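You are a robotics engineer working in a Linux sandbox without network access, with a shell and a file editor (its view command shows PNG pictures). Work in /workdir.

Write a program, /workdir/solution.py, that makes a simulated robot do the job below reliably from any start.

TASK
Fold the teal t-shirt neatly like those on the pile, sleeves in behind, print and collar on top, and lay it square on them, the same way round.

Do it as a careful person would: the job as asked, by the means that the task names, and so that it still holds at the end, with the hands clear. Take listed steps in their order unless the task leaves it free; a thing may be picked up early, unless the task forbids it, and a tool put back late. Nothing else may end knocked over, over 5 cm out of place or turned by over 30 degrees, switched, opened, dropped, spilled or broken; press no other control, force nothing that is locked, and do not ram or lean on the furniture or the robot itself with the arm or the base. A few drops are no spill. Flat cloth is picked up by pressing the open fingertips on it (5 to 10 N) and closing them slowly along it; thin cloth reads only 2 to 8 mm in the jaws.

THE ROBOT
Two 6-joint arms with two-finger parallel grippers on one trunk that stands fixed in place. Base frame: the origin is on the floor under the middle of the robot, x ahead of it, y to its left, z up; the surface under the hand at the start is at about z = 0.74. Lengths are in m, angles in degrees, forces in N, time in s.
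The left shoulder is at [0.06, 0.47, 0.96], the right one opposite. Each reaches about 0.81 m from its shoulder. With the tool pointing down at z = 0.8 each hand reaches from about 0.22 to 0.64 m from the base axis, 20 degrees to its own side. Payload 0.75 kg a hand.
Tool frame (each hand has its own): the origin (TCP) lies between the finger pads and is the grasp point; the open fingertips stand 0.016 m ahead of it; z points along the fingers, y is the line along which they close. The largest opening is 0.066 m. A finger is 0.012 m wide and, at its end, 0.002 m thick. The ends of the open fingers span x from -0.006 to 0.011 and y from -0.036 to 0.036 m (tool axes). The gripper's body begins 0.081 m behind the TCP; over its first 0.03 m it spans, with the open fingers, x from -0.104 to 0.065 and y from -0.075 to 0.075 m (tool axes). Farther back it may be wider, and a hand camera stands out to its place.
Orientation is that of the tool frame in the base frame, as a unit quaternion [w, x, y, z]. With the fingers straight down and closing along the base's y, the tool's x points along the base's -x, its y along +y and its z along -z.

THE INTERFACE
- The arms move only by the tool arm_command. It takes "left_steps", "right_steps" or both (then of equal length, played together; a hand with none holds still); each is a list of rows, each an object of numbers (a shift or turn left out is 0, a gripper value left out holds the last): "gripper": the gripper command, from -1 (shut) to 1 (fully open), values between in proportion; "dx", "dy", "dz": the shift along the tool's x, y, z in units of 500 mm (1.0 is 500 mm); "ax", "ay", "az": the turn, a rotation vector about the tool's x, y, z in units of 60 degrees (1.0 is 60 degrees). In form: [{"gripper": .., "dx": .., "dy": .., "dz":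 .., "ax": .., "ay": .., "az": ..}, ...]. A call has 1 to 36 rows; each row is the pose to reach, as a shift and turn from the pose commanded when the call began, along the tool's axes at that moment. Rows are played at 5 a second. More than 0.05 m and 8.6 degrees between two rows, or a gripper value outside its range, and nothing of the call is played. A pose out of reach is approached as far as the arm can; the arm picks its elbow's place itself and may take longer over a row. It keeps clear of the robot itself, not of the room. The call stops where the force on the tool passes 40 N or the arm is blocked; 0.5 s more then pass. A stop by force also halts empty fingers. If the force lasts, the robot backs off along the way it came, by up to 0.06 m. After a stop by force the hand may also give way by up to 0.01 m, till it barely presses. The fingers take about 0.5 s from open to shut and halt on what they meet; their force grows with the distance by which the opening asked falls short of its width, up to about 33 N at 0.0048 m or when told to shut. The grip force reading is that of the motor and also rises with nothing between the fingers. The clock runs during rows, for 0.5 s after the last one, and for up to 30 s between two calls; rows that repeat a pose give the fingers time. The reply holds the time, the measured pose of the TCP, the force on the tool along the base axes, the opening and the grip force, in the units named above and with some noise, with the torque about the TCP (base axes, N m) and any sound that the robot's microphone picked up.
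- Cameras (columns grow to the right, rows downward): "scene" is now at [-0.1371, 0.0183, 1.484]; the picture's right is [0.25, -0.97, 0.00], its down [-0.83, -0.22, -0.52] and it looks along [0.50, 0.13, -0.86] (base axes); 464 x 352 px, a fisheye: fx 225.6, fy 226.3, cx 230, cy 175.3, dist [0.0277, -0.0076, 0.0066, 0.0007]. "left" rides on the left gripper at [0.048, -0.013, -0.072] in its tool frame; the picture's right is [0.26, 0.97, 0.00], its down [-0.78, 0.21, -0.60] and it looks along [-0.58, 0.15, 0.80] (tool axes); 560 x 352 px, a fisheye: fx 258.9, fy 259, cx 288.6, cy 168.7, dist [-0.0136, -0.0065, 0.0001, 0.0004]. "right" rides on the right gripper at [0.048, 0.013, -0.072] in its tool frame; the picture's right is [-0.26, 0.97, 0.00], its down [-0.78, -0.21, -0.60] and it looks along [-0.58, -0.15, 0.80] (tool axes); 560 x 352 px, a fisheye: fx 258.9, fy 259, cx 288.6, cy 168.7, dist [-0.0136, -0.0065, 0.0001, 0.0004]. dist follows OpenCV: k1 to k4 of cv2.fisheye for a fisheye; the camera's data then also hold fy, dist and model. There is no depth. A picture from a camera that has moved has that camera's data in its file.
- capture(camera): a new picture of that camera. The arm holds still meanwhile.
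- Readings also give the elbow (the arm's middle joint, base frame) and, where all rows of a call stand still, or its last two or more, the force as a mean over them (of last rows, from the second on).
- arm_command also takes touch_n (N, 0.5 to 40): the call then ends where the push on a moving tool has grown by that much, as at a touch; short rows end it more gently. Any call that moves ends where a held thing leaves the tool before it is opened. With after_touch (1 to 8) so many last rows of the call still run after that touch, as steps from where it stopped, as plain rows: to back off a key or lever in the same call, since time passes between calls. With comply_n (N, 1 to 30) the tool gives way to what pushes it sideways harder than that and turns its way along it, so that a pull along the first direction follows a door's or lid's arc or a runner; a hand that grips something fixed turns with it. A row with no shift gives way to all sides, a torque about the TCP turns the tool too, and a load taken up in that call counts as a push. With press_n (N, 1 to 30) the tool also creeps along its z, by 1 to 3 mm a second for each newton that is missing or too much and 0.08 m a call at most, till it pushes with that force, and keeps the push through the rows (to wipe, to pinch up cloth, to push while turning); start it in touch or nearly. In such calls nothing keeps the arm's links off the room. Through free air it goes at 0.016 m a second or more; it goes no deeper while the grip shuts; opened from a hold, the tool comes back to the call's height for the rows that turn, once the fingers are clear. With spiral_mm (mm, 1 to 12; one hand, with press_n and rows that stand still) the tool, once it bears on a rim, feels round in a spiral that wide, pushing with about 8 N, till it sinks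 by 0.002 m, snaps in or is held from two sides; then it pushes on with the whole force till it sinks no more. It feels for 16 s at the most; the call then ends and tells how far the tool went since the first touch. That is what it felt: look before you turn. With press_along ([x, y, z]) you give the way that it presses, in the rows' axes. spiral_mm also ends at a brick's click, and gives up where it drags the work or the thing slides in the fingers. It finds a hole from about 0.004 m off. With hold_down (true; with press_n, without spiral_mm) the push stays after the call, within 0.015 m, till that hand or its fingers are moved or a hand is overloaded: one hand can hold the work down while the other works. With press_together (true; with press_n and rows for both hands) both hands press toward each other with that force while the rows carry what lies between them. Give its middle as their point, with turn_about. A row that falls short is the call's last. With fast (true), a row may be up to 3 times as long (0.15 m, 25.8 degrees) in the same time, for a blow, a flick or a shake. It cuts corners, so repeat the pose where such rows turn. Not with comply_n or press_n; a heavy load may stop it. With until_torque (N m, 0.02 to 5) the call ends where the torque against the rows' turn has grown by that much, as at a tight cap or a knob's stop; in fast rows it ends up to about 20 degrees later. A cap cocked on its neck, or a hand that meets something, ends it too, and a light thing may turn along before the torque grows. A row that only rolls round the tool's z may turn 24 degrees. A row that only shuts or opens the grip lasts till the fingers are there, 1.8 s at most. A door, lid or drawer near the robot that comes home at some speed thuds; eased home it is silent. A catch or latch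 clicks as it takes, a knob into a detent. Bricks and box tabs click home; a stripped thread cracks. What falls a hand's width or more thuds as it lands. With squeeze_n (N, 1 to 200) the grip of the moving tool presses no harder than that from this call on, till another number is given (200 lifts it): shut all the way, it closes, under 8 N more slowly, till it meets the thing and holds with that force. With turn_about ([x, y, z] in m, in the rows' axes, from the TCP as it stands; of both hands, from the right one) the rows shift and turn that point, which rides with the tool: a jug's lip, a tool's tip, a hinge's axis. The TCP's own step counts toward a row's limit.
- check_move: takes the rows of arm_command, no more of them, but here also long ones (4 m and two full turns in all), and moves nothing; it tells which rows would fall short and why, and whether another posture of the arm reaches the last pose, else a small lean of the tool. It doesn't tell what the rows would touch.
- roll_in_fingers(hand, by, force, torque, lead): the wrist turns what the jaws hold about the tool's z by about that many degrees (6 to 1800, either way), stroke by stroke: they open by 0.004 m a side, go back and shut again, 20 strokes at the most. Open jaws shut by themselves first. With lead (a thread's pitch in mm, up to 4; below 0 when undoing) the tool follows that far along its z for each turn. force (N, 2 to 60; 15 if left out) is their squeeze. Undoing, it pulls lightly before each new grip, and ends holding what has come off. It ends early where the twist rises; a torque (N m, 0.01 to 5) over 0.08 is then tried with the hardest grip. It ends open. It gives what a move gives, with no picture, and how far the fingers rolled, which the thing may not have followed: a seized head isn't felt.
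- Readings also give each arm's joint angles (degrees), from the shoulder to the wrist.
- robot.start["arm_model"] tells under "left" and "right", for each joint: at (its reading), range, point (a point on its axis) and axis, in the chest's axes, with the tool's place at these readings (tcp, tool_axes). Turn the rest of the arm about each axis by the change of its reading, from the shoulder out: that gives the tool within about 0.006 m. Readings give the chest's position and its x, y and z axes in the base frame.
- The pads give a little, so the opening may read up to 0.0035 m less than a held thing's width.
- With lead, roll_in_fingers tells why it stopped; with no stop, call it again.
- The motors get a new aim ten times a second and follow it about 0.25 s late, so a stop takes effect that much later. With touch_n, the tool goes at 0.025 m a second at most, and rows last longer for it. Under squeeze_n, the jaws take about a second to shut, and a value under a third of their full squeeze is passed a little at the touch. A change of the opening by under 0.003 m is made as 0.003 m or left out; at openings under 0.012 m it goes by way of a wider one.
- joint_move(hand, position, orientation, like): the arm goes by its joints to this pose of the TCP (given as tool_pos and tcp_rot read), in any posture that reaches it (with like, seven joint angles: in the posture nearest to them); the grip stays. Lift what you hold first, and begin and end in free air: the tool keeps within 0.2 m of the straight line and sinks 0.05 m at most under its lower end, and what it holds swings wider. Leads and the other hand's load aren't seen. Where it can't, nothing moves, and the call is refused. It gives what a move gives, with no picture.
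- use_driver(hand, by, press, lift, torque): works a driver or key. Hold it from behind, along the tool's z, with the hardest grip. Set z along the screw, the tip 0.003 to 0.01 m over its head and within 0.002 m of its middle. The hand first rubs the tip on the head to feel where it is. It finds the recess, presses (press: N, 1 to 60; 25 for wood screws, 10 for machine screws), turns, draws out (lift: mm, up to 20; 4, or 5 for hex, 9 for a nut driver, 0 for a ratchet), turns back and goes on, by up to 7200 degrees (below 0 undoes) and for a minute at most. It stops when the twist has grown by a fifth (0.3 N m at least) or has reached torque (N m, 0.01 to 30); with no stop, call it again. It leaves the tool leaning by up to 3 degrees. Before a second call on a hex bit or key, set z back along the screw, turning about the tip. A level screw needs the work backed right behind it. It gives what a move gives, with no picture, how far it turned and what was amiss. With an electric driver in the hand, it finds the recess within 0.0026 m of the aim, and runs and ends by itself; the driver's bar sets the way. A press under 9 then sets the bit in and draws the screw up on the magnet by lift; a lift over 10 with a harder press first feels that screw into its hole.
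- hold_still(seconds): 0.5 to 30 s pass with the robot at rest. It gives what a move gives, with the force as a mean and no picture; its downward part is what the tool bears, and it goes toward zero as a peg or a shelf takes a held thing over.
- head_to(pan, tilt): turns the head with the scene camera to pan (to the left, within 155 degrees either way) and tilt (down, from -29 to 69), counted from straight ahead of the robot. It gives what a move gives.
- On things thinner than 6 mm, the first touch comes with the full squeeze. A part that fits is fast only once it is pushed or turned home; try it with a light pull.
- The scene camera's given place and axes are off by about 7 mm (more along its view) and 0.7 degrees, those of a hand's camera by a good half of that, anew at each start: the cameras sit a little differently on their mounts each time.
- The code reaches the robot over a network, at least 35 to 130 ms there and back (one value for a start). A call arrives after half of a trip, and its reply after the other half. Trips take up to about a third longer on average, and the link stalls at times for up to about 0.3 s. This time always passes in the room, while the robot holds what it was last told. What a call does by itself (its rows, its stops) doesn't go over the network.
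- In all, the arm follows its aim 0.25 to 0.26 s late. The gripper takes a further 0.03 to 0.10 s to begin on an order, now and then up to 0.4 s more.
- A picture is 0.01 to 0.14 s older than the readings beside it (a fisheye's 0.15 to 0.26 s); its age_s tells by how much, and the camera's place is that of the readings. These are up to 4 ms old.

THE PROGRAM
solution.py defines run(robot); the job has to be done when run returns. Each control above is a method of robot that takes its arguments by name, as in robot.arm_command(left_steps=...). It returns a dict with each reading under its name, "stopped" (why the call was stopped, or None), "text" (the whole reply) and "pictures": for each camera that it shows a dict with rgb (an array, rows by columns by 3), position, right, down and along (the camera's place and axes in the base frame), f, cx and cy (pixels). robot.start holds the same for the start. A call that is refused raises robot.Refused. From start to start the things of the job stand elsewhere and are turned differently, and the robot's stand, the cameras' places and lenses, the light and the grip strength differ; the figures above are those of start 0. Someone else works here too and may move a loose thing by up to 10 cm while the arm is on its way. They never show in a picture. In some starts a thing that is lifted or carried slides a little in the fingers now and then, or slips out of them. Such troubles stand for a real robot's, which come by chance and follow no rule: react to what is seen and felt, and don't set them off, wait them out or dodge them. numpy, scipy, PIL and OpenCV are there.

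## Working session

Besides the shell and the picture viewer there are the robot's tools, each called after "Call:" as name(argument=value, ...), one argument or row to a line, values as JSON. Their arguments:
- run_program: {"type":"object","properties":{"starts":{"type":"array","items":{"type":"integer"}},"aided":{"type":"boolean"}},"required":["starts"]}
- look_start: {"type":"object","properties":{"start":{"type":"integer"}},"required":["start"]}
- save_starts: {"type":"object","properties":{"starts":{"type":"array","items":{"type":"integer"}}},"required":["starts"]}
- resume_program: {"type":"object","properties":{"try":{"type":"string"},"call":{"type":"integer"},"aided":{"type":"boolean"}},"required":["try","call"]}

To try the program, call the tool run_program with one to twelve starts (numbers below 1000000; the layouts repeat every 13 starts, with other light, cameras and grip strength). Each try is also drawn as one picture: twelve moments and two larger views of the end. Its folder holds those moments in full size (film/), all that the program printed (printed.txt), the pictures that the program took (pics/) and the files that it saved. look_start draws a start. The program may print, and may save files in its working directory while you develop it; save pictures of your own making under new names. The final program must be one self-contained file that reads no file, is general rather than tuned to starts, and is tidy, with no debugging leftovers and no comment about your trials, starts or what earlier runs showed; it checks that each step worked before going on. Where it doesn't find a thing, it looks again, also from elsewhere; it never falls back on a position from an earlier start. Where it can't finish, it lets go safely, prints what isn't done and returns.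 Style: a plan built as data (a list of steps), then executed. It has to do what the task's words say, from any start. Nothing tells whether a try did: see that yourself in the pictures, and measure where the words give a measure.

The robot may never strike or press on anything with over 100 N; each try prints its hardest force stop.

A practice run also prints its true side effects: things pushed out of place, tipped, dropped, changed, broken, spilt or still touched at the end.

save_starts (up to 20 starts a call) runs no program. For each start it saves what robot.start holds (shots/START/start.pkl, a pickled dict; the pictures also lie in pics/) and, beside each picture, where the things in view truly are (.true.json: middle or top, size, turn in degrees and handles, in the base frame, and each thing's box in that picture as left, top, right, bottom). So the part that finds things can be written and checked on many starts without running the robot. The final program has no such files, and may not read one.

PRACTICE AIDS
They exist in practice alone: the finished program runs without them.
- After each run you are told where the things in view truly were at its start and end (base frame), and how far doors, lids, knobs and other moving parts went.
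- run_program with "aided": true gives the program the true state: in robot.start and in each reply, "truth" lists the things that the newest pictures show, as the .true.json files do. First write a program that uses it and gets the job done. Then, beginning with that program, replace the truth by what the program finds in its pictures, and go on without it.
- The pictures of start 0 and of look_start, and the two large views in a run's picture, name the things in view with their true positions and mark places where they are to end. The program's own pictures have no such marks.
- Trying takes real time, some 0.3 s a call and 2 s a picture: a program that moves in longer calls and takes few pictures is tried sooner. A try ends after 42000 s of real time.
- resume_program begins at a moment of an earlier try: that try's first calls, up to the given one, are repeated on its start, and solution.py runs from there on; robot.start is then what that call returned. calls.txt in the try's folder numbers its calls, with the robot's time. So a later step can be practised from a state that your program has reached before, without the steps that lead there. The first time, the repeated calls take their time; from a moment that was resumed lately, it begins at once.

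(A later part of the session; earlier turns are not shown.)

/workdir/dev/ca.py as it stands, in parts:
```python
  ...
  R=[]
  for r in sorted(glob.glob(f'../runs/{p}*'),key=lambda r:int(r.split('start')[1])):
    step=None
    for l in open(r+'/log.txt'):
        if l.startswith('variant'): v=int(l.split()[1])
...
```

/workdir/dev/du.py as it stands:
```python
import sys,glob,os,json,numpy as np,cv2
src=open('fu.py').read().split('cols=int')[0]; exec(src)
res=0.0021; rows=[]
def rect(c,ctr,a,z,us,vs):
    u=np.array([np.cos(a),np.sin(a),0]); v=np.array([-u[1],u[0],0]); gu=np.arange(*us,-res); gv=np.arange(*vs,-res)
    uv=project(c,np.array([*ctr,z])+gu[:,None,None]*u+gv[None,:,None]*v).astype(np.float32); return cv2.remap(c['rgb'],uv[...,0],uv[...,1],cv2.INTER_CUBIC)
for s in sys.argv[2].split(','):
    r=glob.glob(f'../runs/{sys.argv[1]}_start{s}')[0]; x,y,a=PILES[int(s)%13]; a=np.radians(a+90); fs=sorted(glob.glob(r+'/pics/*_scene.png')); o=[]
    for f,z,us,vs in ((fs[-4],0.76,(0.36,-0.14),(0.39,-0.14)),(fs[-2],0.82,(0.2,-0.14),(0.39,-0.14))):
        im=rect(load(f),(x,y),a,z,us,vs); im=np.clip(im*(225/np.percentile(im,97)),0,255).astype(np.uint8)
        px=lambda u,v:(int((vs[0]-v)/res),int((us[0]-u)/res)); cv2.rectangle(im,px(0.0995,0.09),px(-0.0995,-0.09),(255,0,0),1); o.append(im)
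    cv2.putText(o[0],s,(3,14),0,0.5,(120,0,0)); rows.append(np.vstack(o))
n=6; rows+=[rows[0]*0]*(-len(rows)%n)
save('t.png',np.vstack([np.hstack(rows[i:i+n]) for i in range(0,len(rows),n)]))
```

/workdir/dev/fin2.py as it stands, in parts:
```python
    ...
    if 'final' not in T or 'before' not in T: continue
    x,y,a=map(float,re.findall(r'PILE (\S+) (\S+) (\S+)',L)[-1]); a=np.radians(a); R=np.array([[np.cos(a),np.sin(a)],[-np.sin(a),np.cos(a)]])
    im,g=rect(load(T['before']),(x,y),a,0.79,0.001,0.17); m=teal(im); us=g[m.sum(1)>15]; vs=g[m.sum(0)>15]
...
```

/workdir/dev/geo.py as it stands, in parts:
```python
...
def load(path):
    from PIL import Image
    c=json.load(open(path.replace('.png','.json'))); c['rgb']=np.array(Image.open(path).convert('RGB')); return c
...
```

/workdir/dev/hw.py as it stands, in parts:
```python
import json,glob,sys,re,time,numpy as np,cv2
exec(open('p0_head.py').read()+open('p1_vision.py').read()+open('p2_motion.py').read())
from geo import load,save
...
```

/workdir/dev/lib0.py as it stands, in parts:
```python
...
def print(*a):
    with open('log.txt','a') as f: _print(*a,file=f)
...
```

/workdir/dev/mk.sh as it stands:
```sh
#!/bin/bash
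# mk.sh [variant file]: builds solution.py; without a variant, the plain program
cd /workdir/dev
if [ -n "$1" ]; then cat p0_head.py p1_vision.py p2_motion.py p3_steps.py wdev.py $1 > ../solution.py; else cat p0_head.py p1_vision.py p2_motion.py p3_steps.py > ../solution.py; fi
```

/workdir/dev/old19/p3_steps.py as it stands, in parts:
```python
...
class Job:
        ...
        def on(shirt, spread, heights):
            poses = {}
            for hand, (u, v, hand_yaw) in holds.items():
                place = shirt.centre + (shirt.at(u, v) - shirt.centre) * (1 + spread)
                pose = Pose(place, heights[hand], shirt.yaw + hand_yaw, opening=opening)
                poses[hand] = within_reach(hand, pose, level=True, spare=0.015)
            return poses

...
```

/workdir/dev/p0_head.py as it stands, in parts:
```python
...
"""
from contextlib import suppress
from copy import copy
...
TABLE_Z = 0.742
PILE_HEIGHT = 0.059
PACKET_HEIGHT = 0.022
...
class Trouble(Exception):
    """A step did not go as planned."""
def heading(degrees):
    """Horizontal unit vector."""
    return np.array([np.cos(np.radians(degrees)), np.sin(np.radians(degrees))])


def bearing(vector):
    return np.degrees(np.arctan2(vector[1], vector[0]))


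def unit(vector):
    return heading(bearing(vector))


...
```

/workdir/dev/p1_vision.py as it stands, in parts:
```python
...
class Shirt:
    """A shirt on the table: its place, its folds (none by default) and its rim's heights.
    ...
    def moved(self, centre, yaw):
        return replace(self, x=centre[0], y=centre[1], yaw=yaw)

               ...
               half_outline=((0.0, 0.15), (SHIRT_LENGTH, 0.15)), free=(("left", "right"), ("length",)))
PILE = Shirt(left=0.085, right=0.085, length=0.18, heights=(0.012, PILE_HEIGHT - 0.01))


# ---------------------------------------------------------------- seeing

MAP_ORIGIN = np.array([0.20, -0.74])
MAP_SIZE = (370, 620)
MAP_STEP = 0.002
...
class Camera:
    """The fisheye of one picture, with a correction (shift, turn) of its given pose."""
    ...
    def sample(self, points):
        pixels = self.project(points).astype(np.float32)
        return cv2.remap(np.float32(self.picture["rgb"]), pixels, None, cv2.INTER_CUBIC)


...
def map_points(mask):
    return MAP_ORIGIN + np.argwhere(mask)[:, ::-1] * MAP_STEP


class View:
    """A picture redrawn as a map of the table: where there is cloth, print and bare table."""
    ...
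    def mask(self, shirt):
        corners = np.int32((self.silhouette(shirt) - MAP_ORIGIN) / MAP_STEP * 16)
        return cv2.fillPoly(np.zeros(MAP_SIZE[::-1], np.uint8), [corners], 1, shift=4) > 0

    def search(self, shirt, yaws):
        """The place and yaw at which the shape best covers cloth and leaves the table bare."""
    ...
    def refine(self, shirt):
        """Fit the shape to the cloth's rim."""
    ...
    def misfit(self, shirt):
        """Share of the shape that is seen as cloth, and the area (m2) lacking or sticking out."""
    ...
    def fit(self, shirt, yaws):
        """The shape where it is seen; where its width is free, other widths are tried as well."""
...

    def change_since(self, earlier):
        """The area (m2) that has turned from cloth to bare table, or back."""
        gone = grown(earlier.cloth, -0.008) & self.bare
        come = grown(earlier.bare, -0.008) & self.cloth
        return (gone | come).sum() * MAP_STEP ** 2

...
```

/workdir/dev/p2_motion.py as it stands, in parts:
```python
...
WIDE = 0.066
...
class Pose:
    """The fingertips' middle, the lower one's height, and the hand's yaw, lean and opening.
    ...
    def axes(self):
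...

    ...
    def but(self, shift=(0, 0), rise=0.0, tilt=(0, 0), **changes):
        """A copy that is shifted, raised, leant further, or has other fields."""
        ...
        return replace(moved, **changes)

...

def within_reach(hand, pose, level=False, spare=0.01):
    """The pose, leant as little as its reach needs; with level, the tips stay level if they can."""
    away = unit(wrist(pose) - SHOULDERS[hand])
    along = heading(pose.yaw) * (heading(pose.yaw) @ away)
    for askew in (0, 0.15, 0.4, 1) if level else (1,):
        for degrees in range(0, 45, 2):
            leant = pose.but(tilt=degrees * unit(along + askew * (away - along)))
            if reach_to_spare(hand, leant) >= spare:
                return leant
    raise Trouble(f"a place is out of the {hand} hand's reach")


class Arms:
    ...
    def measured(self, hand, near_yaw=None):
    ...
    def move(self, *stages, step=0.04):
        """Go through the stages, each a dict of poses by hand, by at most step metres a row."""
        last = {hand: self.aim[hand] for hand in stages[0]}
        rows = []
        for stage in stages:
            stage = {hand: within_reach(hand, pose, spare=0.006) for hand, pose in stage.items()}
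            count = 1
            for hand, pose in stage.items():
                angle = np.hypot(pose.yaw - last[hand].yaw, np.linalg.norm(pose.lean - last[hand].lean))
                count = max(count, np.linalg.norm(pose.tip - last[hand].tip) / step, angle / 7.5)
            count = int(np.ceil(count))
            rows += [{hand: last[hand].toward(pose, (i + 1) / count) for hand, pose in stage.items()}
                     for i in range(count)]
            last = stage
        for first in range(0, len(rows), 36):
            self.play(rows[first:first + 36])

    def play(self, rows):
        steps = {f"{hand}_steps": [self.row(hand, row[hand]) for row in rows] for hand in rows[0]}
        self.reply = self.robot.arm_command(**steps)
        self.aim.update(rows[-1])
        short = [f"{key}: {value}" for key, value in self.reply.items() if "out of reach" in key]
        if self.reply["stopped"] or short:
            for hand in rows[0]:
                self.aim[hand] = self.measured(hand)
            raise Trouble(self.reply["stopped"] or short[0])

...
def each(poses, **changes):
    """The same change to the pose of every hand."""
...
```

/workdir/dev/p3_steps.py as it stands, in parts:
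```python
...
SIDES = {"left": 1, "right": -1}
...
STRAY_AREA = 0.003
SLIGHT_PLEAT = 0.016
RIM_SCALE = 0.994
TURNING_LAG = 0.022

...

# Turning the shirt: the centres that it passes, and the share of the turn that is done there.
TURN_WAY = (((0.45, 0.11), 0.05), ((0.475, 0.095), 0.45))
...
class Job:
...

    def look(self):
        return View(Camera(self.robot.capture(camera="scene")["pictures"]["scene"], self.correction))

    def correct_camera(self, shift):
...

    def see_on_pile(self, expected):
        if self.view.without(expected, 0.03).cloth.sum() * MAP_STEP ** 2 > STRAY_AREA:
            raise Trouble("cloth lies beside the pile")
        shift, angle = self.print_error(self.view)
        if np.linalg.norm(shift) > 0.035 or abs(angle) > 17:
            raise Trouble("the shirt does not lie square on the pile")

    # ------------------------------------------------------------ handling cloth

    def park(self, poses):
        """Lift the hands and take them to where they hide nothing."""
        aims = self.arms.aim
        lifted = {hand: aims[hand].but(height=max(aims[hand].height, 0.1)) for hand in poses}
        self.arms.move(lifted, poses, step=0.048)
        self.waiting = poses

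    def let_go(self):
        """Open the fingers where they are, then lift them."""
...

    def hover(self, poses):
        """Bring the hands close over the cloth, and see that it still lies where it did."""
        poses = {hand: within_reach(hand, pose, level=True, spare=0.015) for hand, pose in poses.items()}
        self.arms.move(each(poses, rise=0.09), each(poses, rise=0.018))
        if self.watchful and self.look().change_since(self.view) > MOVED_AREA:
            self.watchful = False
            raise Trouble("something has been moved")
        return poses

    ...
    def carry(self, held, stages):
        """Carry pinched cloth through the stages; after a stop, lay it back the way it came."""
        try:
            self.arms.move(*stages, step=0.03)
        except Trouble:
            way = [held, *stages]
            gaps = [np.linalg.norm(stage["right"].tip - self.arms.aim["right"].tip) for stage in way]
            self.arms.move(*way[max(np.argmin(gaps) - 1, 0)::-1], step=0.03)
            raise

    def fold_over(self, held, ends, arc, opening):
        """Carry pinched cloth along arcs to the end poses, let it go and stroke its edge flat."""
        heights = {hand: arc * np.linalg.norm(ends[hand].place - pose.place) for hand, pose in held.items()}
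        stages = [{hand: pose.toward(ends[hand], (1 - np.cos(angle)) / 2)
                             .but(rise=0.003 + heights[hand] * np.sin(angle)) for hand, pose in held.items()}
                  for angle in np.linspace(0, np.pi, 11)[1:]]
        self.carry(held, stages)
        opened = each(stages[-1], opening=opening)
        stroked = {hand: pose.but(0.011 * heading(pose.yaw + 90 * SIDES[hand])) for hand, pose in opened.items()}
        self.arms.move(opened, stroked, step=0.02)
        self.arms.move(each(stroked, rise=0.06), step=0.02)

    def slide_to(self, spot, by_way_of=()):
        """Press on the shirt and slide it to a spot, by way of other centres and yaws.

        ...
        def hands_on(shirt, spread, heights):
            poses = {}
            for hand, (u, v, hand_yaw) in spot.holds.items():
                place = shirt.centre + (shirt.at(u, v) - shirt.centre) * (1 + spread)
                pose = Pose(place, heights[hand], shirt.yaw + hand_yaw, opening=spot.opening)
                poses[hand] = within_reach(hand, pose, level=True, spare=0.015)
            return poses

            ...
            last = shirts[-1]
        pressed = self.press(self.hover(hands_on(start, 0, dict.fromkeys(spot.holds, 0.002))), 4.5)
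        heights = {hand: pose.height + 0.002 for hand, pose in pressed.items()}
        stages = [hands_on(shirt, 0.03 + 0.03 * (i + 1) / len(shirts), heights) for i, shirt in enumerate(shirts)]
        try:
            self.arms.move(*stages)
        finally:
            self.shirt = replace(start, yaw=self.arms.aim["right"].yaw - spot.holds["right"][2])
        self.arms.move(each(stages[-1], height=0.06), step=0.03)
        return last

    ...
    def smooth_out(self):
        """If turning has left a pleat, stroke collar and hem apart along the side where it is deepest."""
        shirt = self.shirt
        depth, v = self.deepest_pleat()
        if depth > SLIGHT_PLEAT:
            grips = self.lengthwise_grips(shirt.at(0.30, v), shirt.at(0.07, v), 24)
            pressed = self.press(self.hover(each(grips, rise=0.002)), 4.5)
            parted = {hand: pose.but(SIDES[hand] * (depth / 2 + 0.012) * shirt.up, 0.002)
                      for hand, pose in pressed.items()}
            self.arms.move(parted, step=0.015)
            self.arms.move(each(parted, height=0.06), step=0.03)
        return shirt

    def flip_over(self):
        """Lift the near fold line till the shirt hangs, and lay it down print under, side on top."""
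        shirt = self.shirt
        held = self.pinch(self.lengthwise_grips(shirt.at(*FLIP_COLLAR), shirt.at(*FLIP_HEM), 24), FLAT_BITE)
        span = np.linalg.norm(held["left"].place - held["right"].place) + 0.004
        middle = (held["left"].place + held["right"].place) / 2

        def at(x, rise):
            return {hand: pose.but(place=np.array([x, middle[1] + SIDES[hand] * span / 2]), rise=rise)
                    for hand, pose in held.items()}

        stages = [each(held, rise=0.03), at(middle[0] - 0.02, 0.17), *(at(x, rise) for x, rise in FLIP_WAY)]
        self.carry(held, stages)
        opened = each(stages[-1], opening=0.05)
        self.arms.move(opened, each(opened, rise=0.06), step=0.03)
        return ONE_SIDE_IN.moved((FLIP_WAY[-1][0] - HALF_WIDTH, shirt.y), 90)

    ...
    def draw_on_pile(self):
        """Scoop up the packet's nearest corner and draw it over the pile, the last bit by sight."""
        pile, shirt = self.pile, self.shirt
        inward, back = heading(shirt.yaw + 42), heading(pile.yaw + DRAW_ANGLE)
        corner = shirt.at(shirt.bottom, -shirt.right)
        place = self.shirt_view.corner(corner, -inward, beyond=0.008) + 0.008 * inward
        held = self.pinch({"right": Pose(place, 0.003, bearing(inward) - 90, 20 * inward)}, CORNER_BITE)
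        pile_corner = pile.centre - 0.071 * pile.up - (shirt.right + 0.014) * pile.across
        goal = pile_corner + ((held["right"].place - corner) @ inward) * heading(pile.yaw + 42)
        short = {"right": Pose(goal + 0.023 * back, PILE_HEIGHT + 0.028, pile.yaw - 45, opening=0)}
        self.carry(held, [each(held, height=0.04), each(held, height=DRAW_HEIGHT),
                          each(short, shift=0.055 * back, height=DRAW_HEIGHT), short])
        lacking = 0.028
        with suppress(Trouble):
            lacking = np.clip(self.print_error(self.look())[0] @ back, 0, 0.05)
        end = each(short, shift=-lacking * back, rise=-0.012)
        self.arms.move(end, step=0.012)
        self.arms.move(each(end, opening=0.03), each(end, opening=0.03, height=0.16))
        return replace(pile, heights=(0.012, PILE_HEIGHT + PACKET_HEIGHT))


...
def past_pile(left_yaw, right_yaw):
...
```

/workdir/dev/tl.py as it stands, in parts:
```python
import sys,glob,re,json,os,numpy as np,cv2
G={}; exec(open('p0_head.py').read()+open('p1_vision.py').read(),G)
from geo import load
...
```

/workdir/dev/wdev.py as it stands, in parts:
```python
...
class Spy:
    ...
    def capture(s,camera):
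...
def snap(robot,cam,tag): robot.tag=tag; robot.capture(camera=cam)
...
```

View /workdir/dev/t.png

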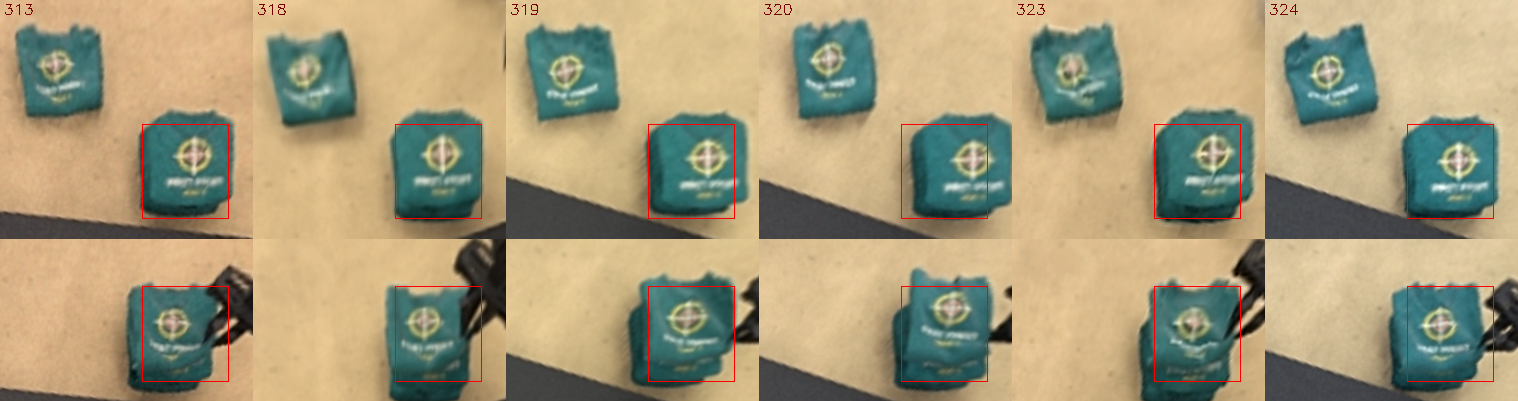

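```bash
cd /workdir/dev; mkdir -p old24; cp p0_head.py p1_vision.py p2_motion.py p3_steps.py wdev.py old24/
python3 - <<'E'
def sub(f,pairs):
    s=open(f).read()
    for a,b in pairs:
        assert s.count(a)==1,(a,s.count(a))
        s=s.replace(a,b)
    open(f,'w').write(s)
sub('p0_head.py',[("from contextlib import suppress","from contextlib import contextmanager, suppress")])
sub('p2_motion.py',[
('''def within_reach(hand, pose, level=False, spare=0.01):
    """The pose, leant as little as its reach needs; with level, the tips stay level if they can."""
''','''def within_reach(hand, pose, level=False):
    """The pose, leant as little as keeps the arm from being stretched straight.

    With level, the fingertips stay level if they can, and more reach is kept in hand.
    """
'''),
(">= spare:",">= (0.021 if level else 0.013):"),
("within_reach(hand, pose, spare=0.006)","within_reach(hand, pose)"),
('''                self.aim[hand] = self.measured(hand)
''','''                pose = self.measured(hand)
                self.aim[hand] = pose if pose.opening > 0.012 else pose.but(opening=0)
''')])
sub('p3_steps.py',[
('''    def look(self):
        return View(Camera(self.robot.capture(camera="scene")["pictures"]["scene"], self.correction))
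''','''    def look(self, camera="scene"):
        picture = self.robot.capture(camera=camera)["pictures"][camera]
        return View(Camera(picture, self.correction if camera == "scene" else np.zeros(6)))
'''),
('''    def see_on_pile(self, expected):
''','''    def see_on_pile(self, expected):
        """No cloth lies beside the pile, the print is square on it, and from above nothing sticks out."""
'''),
('''            raise Trouble("the shirt does not lie square on the pile")
''','''            raise Trouble("the shirt does not lie square on the pile")
        self.park({"right": CAMERA_DOWN.but(self.pile.centre)})
        self.look("right").fit(expected, [self.pile.yaw])
'''),
('''        aims = self.arms.aim
        lifted = {hand: aims[hand].but(height=max(aims[hand].height, 0.1)) for hand in poses}
        self.arms.move(lifted, poses, step=0.048)
        self.waiting = poses
''','''        self.waiting, aims = poses, self.arms.aim
        for _ in range(2):
            with self.else_let_go():
                lifted = {hand: aims[hand].but(height=max(aims[hand].height, 0.1)) for hand in poses}
                return self.arms.move(lifted, poses, step=0.048)
        raise Trouble("the hands cannot get clear")
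'''),
('''    def hover(self, poses):''','''    @contextmanager
    def else_let_go(self):
        """For moves that only leave the cloth: if one is stopped, let go where the hands are and go on."""
        try:
            yield
        except Trouble:
            self.let_go()

    def hover(self, poses):'''),
("{hand: within_reach(hand, pose, level=True, spare=0.015) for","{hand: within_reach(hand, pose, level=True) for"),
("poses[hand] = within_reach(hand, pose, level=True, spare=0.015)","poses[hand] = within_reach(hand, pose, level=True)"),
('''after a stop, lay it back the way it came."""''','''after a stop, to the nearer end of the way."""'''),
('''            self.arms.move(*way[max(np.argmin(gaps) - 1, 0)::-1], step=0.03)
            raise
''','''            reached = np.argmin(gaps)
            if reached < len(stages) / 2:
                self.arms.move(*way[max(reached - 1, 0)::-1], step=0.03)
                raise
            self.arms.move(*way[reached:], step=0.03)
'''),
('''        stroked = {hand: pose.but(0.011 * heading(pose.yaw + 90 * SIDES[hand])) for hand, pose in opened.items()}
        self.arms.move(opened, stroked, step=0.02)
        self.arms.move(each(stroked, rise=0.06), step=0.02)
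''','''        stroked = {hand: pose.but(0.011 * heading(pose.yaw + 90 * SIDES[hand]))
                   for hand, pose in opened.items()}
        with self.else_let_go():
            self.arms.move(opened, stroked, step=0.02)
            self.arms.move(each(stroked, rise=0.06), step=0.02)
'''),
('''        self.arms.move(each(stages[-1], height=0.06), step=0.03)
        return last''','''        return last'''),
('''            self.arms.move(each(parted, height=0.06), step=0.03)
''',''),
('''        self.arms.move(opened, each(opened, rise=0.06), step=0.03)
''','''        with self.else_let_go():
            self.arms.move(opened, each(opened, rise=0.06), step=0.03)
'''),
('''        self.arms.move(end, step=0.012)
        self.arms.move(each(end, opening=0.03), each(end, opening=0.03, height=0.16))
        return replace(pile, heights=(0.012, PILE_HEIGHT + PACKET_HEIGHT))
''','''        with self.else_let_go():
            self.arms.move(end, step=0.012)
            self.arms.move(each(end, opening=0.03), each(end, opening=0.03, height=0.16))
        return STACK.moved(pile.centre, pile.yaw)
'''),
('''# Turning the shirt:''','''# The right hand with its camera looking down on the origin.
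CAMERA_DOWN = Pose(np.array([XX, YY]), HH, 110, 52 * heading(290), WIDE)

# Turning the shirt:'''),
])
sub('p1_vision.py',[("heights=(0.012, PILE_HEIGHT - 0.01))\n","heights=(0.012, PILE_HEIGHT - 0.01))\nSTACK = Shirt(left=0.09, right=0.09, length=0.19, heights=(0.012, PILE_HEIGHT + PACKET_HEIGHT), most_wrong=0.002)\n")])
G={}; exec(open('p0_head.py').read()+open('p1_vision.py').read()+open('p2_motion.py').read(),G); import numpy as np
p=G['Pose'](np.zeros(2),0,110,G['heading'](290)*52,0.066); cam=p.tcp+p.axes@np.array([0.048,0.013,-0.072]); print(-cam[:2]+[-0.025,0],0.82+0.34-cam[2])
E
```

```text
[ 0.0013525  -0.03439344] 0.32796730088223613
```

```bash
cd /workdir/dev; sed -i 's/Pose(np.array(\[XX, YY\]), HH, 110/Pose(np.array([0.012, -0.034]), 0.33, 110/' p3_steps.py
cat > to.py <<'E'
import sys,glob,re,json,os,numpy as np,cv2
G={}; exec(open('p0_head.py').read()+open('p1_vision.py').read(),G)
for r in sorted(sum((glob.glob(f'../runs/{p}*') for p in sys.argv[1:]),[])):
    L=open(r+'/log.txt').read(); tags=re.findall(r'PIC right \d+ (\S+)',L)
    if 'final' not in tags: continue
    f=sorted(glob.glob(r+'/pics/*_right.png'))[1:][tags.index('final')]; yaw=float(re.findall(r'PILE (\S+) (\S+) (\S+)',L)[-1][2])
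    pic=json.load(open(f[:-4]+'.json')); pic['rgb']=cv2.imread(f)[...,::-1]
    try:
        v=G['View'](G['Camera'](pic,np.zeros(6))); s=v.refine(v.search(G['STACK'],[yaw])); a,b=v.misfit(s); print(r.split('start')[1],f'{a:.2f} {b*1e4:.0f} {s.yaw-yaw:.0f}',end=' | ')
    except Exception as e: print(r,e)
E
python3 to.py 017 018 019 020
cat > v25.py <<'E'
def variant(k): pass
_ov=overview
def overview(job,tag):
    _ov(job,tag)
    if tag!='final': return
    for az in (90,60):
        d=heading(az); c=job.pile.centre+0.012*job.pile.up
        p=Pose(c-0.17*d,0.125,az,66*d,WIDE)
        job.arms.move({'right':p.but(height=0.3)},{'right':p},step=0.045); snap(job.robot,'right',f'side{az}')
E
./mk.sh v25.py; cd ..; python3 dev/mock2.py 0 1 2 3 4 5 6 7 8 10 11 12 | sort -u | cut -c1-170 | grep -v ' 6[89]\., ' | head -20
```

```text
104 0.89 35 -0 | 105 0.91 36 -2 | 106 0.90 11 -6 | 107 0.82 68 -15 | 108 0.60 283 -6 | 109 0.86 49 -2 | 110 0.68 188 -13 | 111 0.90 21 -2 | 112 0.93 8 -3 | 114 0.85 58 6 | 115 0.85 48 1 | 116 0.91 13 -12 | 117 0.86 25 20 | 119 0.87 31 -1 | 121 0.17 476 -20 | 122 0.87 23 4 | 123 0.54 228 0 | 125 0.46 303 20 | 127 0.87 27 -3 | 128 0.63 241 -17 | 129 0.88 13 0 | 130 0.87 18 12 | 131 0.43 291 -20 | 132 0.88 27 7 | 133 0.60 206 -10 | 134 0.55 238 -2 | 135 0.81 56 -2 | 136 0.71 125 -19 | 137 0.35 371 20 | 138 0.87 53 9 | 140 0.64 220 -20 | 141 0.69 156 -18 | 142 0.89 8 9 | 143 0.89 10 7 | 144 0.87 26 3 | 145 0.72 99 17 | 146 0.30 450 -4 | 147 0.62 230 -14 | 148 0.69 108 14 | 149 0.64 239 -8 | 150 0.81 53 -0 | 151 0.42 304 20 | 154 0.33 452 -20 | 155 0.89 10 2 | 0 time 133; 1 time 126; 2 time 124; 3 right ('limit', array([ 0.445, -0.665,  1.051]), array([ -44.,   40.,   53.,   56.,  128., -116.])) ['overview:1072']
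3 time 126; 4 right ('limit', array([ 0.377, -0.66 ,  1.051]), array([ -50.,   29.,   74.,   47.,  126., -128.])) ['overview:1072']
4 time 124; 5 time 129; 6 time 124; 7 time 127; 8 time 124; 10 time 123; 11 time 125; 12 time 124; 
```

```bash
cd /workdir/dev; cat > to2.py <<'E'
import sys,glob,re,json,os,numpy as np,cv2
G={}; exec(open('p0_head.py').read()+open('p1_vision.py').read(),G); ims=[]
for s in sys.argv[2].split(','):
    r=glob.glob(f'../runs/{sys.argv[1]}_start{s}')[0]
    L=open(r+'/log.txt').read(); tags=re.findall(r'PIC right \d+ (\S+)',L)
    f=sorted(glob.glob(r+'/pics/*_right.png'))[1:][tags.index('final')]; yaw=float(re.findall(r'PILE (\S+) (\S+) (\S+)',L)[-1][2])
    pic=json.load(open(f[:-4]+'.json')); pic['rgb']=cv2.imread(f)[...,::-1]
    v=G['View'](G['Camera'](pic,np.zeros(6))); sh=v.refine(v.search(G['STACK'],[yaw]))
    x,y=np.meshgrid(*(G['MAP_ORIGIN'][i]+0.002*np.arange(G['MAP_SIZE'][i]) for i in (0,1))); rgb=np.clip(v.camera.sample(np.dstack([x,y,x*0+0.742])),0,255).astype(np.uint8)
    m=np.dstack([v.bare*120,v.cloth*200,v.mask(sh)*150]).astype(np.uint8); ims.append(np.vstack([rgb[:330,:250],m[:330,:250]]))
cv2.imwrite('t.png',np.hstack(ims)[...,::-1])
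E
python3 to2.py 020 143,146,147,149,151,154
```

```text
(no output)
```

View /workdir/dev/t.png

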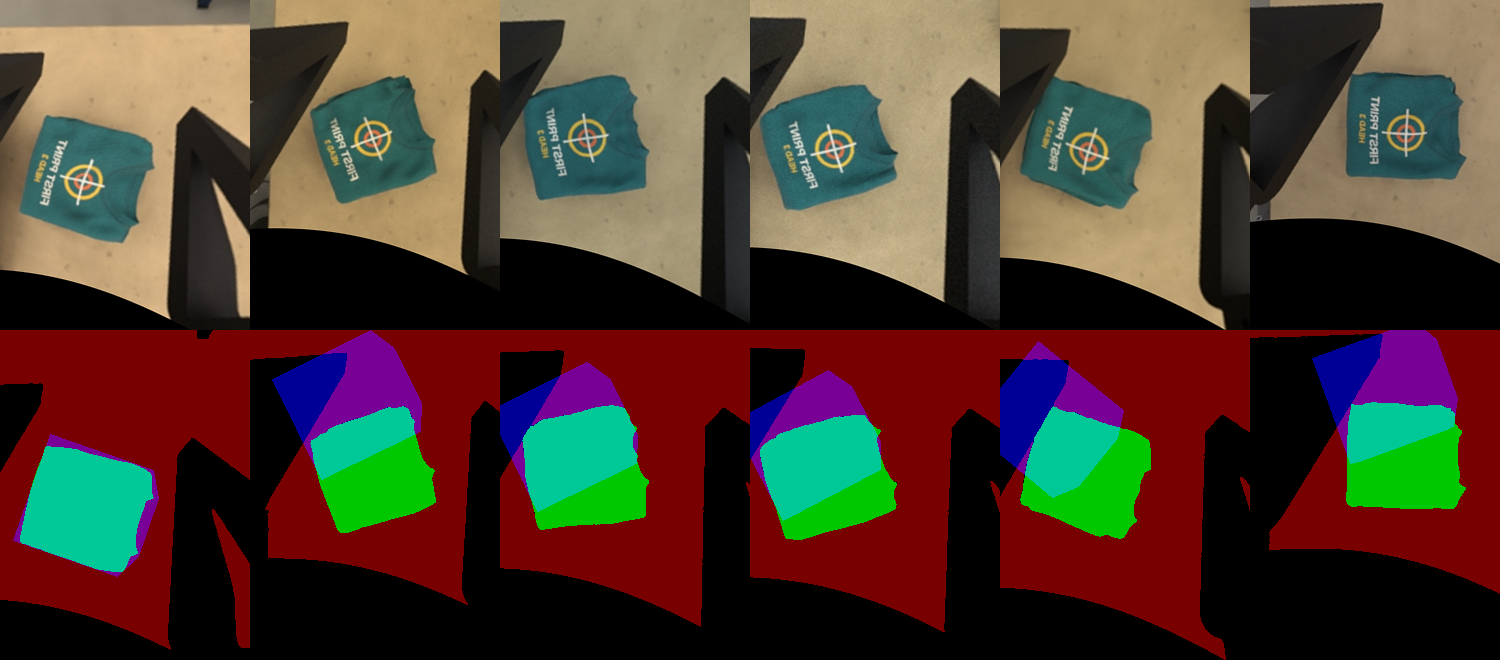

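```bash
cd /workdir/dev; python3 - <<'E'
def sub(f,pairs):
    s=open(f).read()
    for a,b in pairs:
        assert s.count(a)==1,(a,s.count(a))
        s=s.replace(a,b)
    open(f,'w').write(s)
sub('p1_vision.py',[("STACK = Shirt(left=0.09, right=0.09, length=0.19, heights=(0.012, PILE_HEIGHT + PACKET_HEIGHT), most_wrong=0.002)\n",""),
('''    def change_since(self''','''    def extent(self, height):
        """The longer side of the smallest rectangle round all the cloth, if that lies at this height."""
        sides = cv2.minAreaRect(np.float32(map_points(self.cloth)))[1]
        return max(sides) * (1 - height / (self.camera.position[2] - TABLE_Z))

    def change_since(self''')])
sub('p3_steps.py',[("        return STACK.moved(pile.centre, pile.yaw)\n","        return replace(pile, heights=(0.012, PILE_HEIGHT + PACKET_HEIGHT))\n"),
('''        self.look("right").fit(expected, [self.pile.yaw])
''','''        if self.look("right").extent(PILE_HEIGHT + PACKET_HEIGHT) > LARGEST_PACKET:
            raise Trouble("cloth sticks out of the pile")
'''),("SLIGHT_PLEAT = 0.016\n","SLIGHT_PLEAT = 0.016\nLARGEST_PACKET = 0.225\n")])
sub('to.py',[("""s=v.refine(v.search(G['STACK'],[yaw])); a,b=v.misfit(s); print(r.split('start')[1],f'{a:.2f} {b*1e4:.0f} {s.yaw-yaw:.0f}',end=' | ')""","print(r.split('start')[1],f'{v.extent(0.081):.3f}',end=' | ')")])
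sub('v25.py',[("    for az in (90,60):","    job.arms.move({'right':Pose(np.array([0.4,-0.55]),0.3,75)},step=0.045)\n    for az in (95,60):")])
E
python3 to.py 017 018 019 020; ./mk.sh v25.py; cd ..; python3 dev/mock2.py 0 1 2 3 4 5 6 7 8 10 11 12 | sort -u | cut -c1-170 | grep -v ' 6[89]\., ' | head -20
```

```text
104 0.206 | 105 0.221 | 106 0.199 | 107 0.208 | 108 0.204 | 109 0.205 | 110 0.208 | 111 0.201 | 112 0.198 | 114 0.211 | 115 0.196 | 116 0.205 | 117 0.194 | 119 0.207 | 121 0.181 | 122 0.191 | 123 0.190 | 125 0.200 | 127 0.588 | 128 0.196 | 129 0.193 | 130 0.194 | 131 0.180 | 132 0.201 | 133 0.191 | 134 0.182 | 135 0.193 | 136 0.196 | 137 0.186 | 138 0.201 | 140 0.196 | 141 0.191 | 142 0.193 | 143 0.193 | 144 0.190 | 145 0.190 | 146 0.181 | 147 0.192 | 148 0.198 | 149 0.201 | 150 0.181 | 151 0.198 | 154 0.191 | 155 0.197 | 0 time 134; 1 time 127; 2 time 126; 3 right ('limit', array([ 0.461, -0.664,  0.963]), array([ -42.,   50.,   52.,   49.,  125., -126.])) ['overview:1079']
3 time 127; 4 right ('limit', array([ 0.393, -0.659,  1.007]), array([ -47.,   35.,   71.,   44.,  125., -133.])) ['overview:1079']
4 time 125; 5 time 131; 6 right ('limit', array([ 0.379, -0.616,  1.051]), array([ -44.,   25.,   80.,   46.,  125., -130.])) ['overview:1079']
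6 time 126; 7 right ('limit', array([ 0.373, -0.631,  1.051]), array([ -46.,   26.,   78.,   45.,  126., -131.])) ['overview:1079']
7 time 128; 8 time 126; 10 time 124; 11 time 126; 12 time 126; 
```

```bash
cd /workdir/dev; python3 - <<'E'
s=open('p1_vision.py').read()
a=s.index('    def extent('); b=s.index('    def change_since(')
s=s[:a]+'''    def extent(self, height):
        """The longer side of the smallest rectangle round the largest piece of cloth, at that height."""
        pieces, _ = cv2.findContours(np.uint8(self.cloth), cv2.RETR_EXTERNAL, cv2.CHAIN_APPROX_SIMPLE)
        _, sides, _ = cv2.minAreaRect(max(pieces, key=cv2.contourArea))
        return max(sides) * MAP_STEP * (1 - height / (self.camera.position[2] - TABLE_Z))

'''+s[b:]
open('p1_vision.py','w').write(s)
E
python3 to.py 018; sed -i 's/(95,60)/(90,125)/; s/0.125,az,66\*d/0.13,az,62*d/' v25.py; ./mk.sh v25.py; cd ..; python3 dev/mock2.py 0 1 2 3 4 5 6 7 8 10 11 12 | sort -u | cut -c1-170 | grep -v ' 6[89]\., ' | head -20; grep -n "^LO\|^HI" dev/lib0.py
```

```text
117 0.194 | 119 0.207 | 121 0.181 | 122 0.191 | 123 0.190 | 125 0.200 | 127 0.190 | 128 0.196 | 129 0.193 | 0 right ('limit', array([ 0.454, -0.539,  0.967]), array([ -23.,   43.,   61.,   36.,  127., -140.])) ['overview:1080']
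1 time 127; 2 right ('limit', array([ 0.471, -0.51 ,  0.967]), array([ -20.,   44.,   59.,   39.,  126., -136.])) ['overview:1080']
2 time 125; 3 right ('limit', array([ 0.445, -0.664,  1.052]), array([ -44.,   39.,   53.,   52.,  126., -116.])) ['overview:1080']
122:LO=np.array([-175,-104,2,-175,5,-175]); HI=np.array([175,70,178,175,126,175])Traceback (most recent call last):
  File "/workdir/dev/mock2.py", line 54, in <module>
    G.update(P0); m=Mock(k); G['print']=lambda t:'lies folded' in t or print(k,t); G['run'](m); print(k,'time',round(m.t),end='; ')
                                                                                   ~~~~~~~~^^^
  File "sol", line 1070, in run
  File "sol", line 1080, in overview
  File "sol", line 464, in move
  File "sol", line 438, in within_reach
Trouble: a place is out of the right hand's reach
```

```bash
cd /workdir/dev; cat > v25.py <<'E'
def variant(k): pass
_ov=overview
def overview(job,tag):
    _ov(job,tag)
    if tag!='final': return
    c=job.pile.centre+0.012*job.pile.up; job.park(past_pile(-90,20))
    for x in (0.42,0.30):
        at=np.array([x,max(c[1]+0.2,-0.17)]); d=unit(c-at)
        p=Pose(at,0.125,bearing(d),64*d,WIDE)
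        job.arms.move({'left':p},step=0.045); snap(job.robot,'left',f'side{x}')
E
./mk.sh v25.py; cd ..; python3 dev/mock2.py 0 1 2 3 4 5 6 7 8 10 11 12 | sort -u | cut -c1-170 | grep -v ' 6[89]\., ' | head -20
```

```text
0 time 134; 1 time 127; 2 time 125; 3 left ('limit', array([ 0.294, -0.158,  0.876]), array([ -71.,   43.,   83.,  150.,   11., -153.])) ['overview:1080']
11 time 126; 12 time 125; 
3 time 126; 4 time 124; 5 left ('limit', array([ 0.295, -0.158,  0.876]), array([ -70.,   43.,   83.,  177.,   10., -177.])) ['overview:1080']
5 time 130; 6 time 125; 7 time 127; 8 time 125; 10 time 124; 11 left ('limit', array([ 0.354, -0.158,  0.876]), array([ -65.,   47.,   75.,  160.,    5., -161.])) ['overv
```

```bash
cd /workdir/dev; sed -i 's/for x in (0.42,0.30)/for x in (c[0]+0.06,c[0]-0.03)/; s/0.125,bearing(d),64\*d/0.12,bearing(d),58*d/; s/side{x}/side/' v25.py; ./mk.sh v25.py; cd ..; python3 dev/mock2.py 0 3 5 10 11 12 | sort -u | cut -c1-170 | grep -v ' 6[89]\., ' | head -20
```

```text
0 time 133; Traceback (most recent call last):
  File "/workdir/dev/mock2.py", line 54, in <module>
    G.update(P0); m=Mock(k); G['print']=lambda t:'lies folded' in t or print(k,t); G['run'](m); print(k,'time',round(m.t),end='; ')
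                                                                                   ~~~~~~~~^^^
  File "sol", line 1070, in run
  File "sol", line 1080, in overview
  File "sol", line 464, in move
  File "sol", line 438, in within_reach
Trouble: a place is out of the left hand's reach
```

```bash
cd /workdir/dev; sed -i 's/for x in (c\[0\]+0.06,c\[0\]-0.03)/for x in (0.42,0.33)/; s/-0.17)\]/-0.16)]/; s/58\*d/61*d/' v25.py; ./mk.sh v25.py; cd ..; python3 dev/mock2.py 0 3 5 10 11 12 2>&1 | sort -u | cut -c1-170 | grep -v ' 6[89]\., ' | head -20
```

```text
0 time 133; 3 left ('limit', array([ 0.326, -0.148,  0.872]), array([ -65.,   43.,   81., -139.,    7.,  142.])) ['overview:1080']
11 time 126; 12 time 125; 
3 time 126; 5 time 130; 10 time 124; 11 left ('limit', array([ 0.354, -0.149,  0.872]), array([ -65.,   45.,   76.,  161.,    3., -162.])) ['overview:1080']
```

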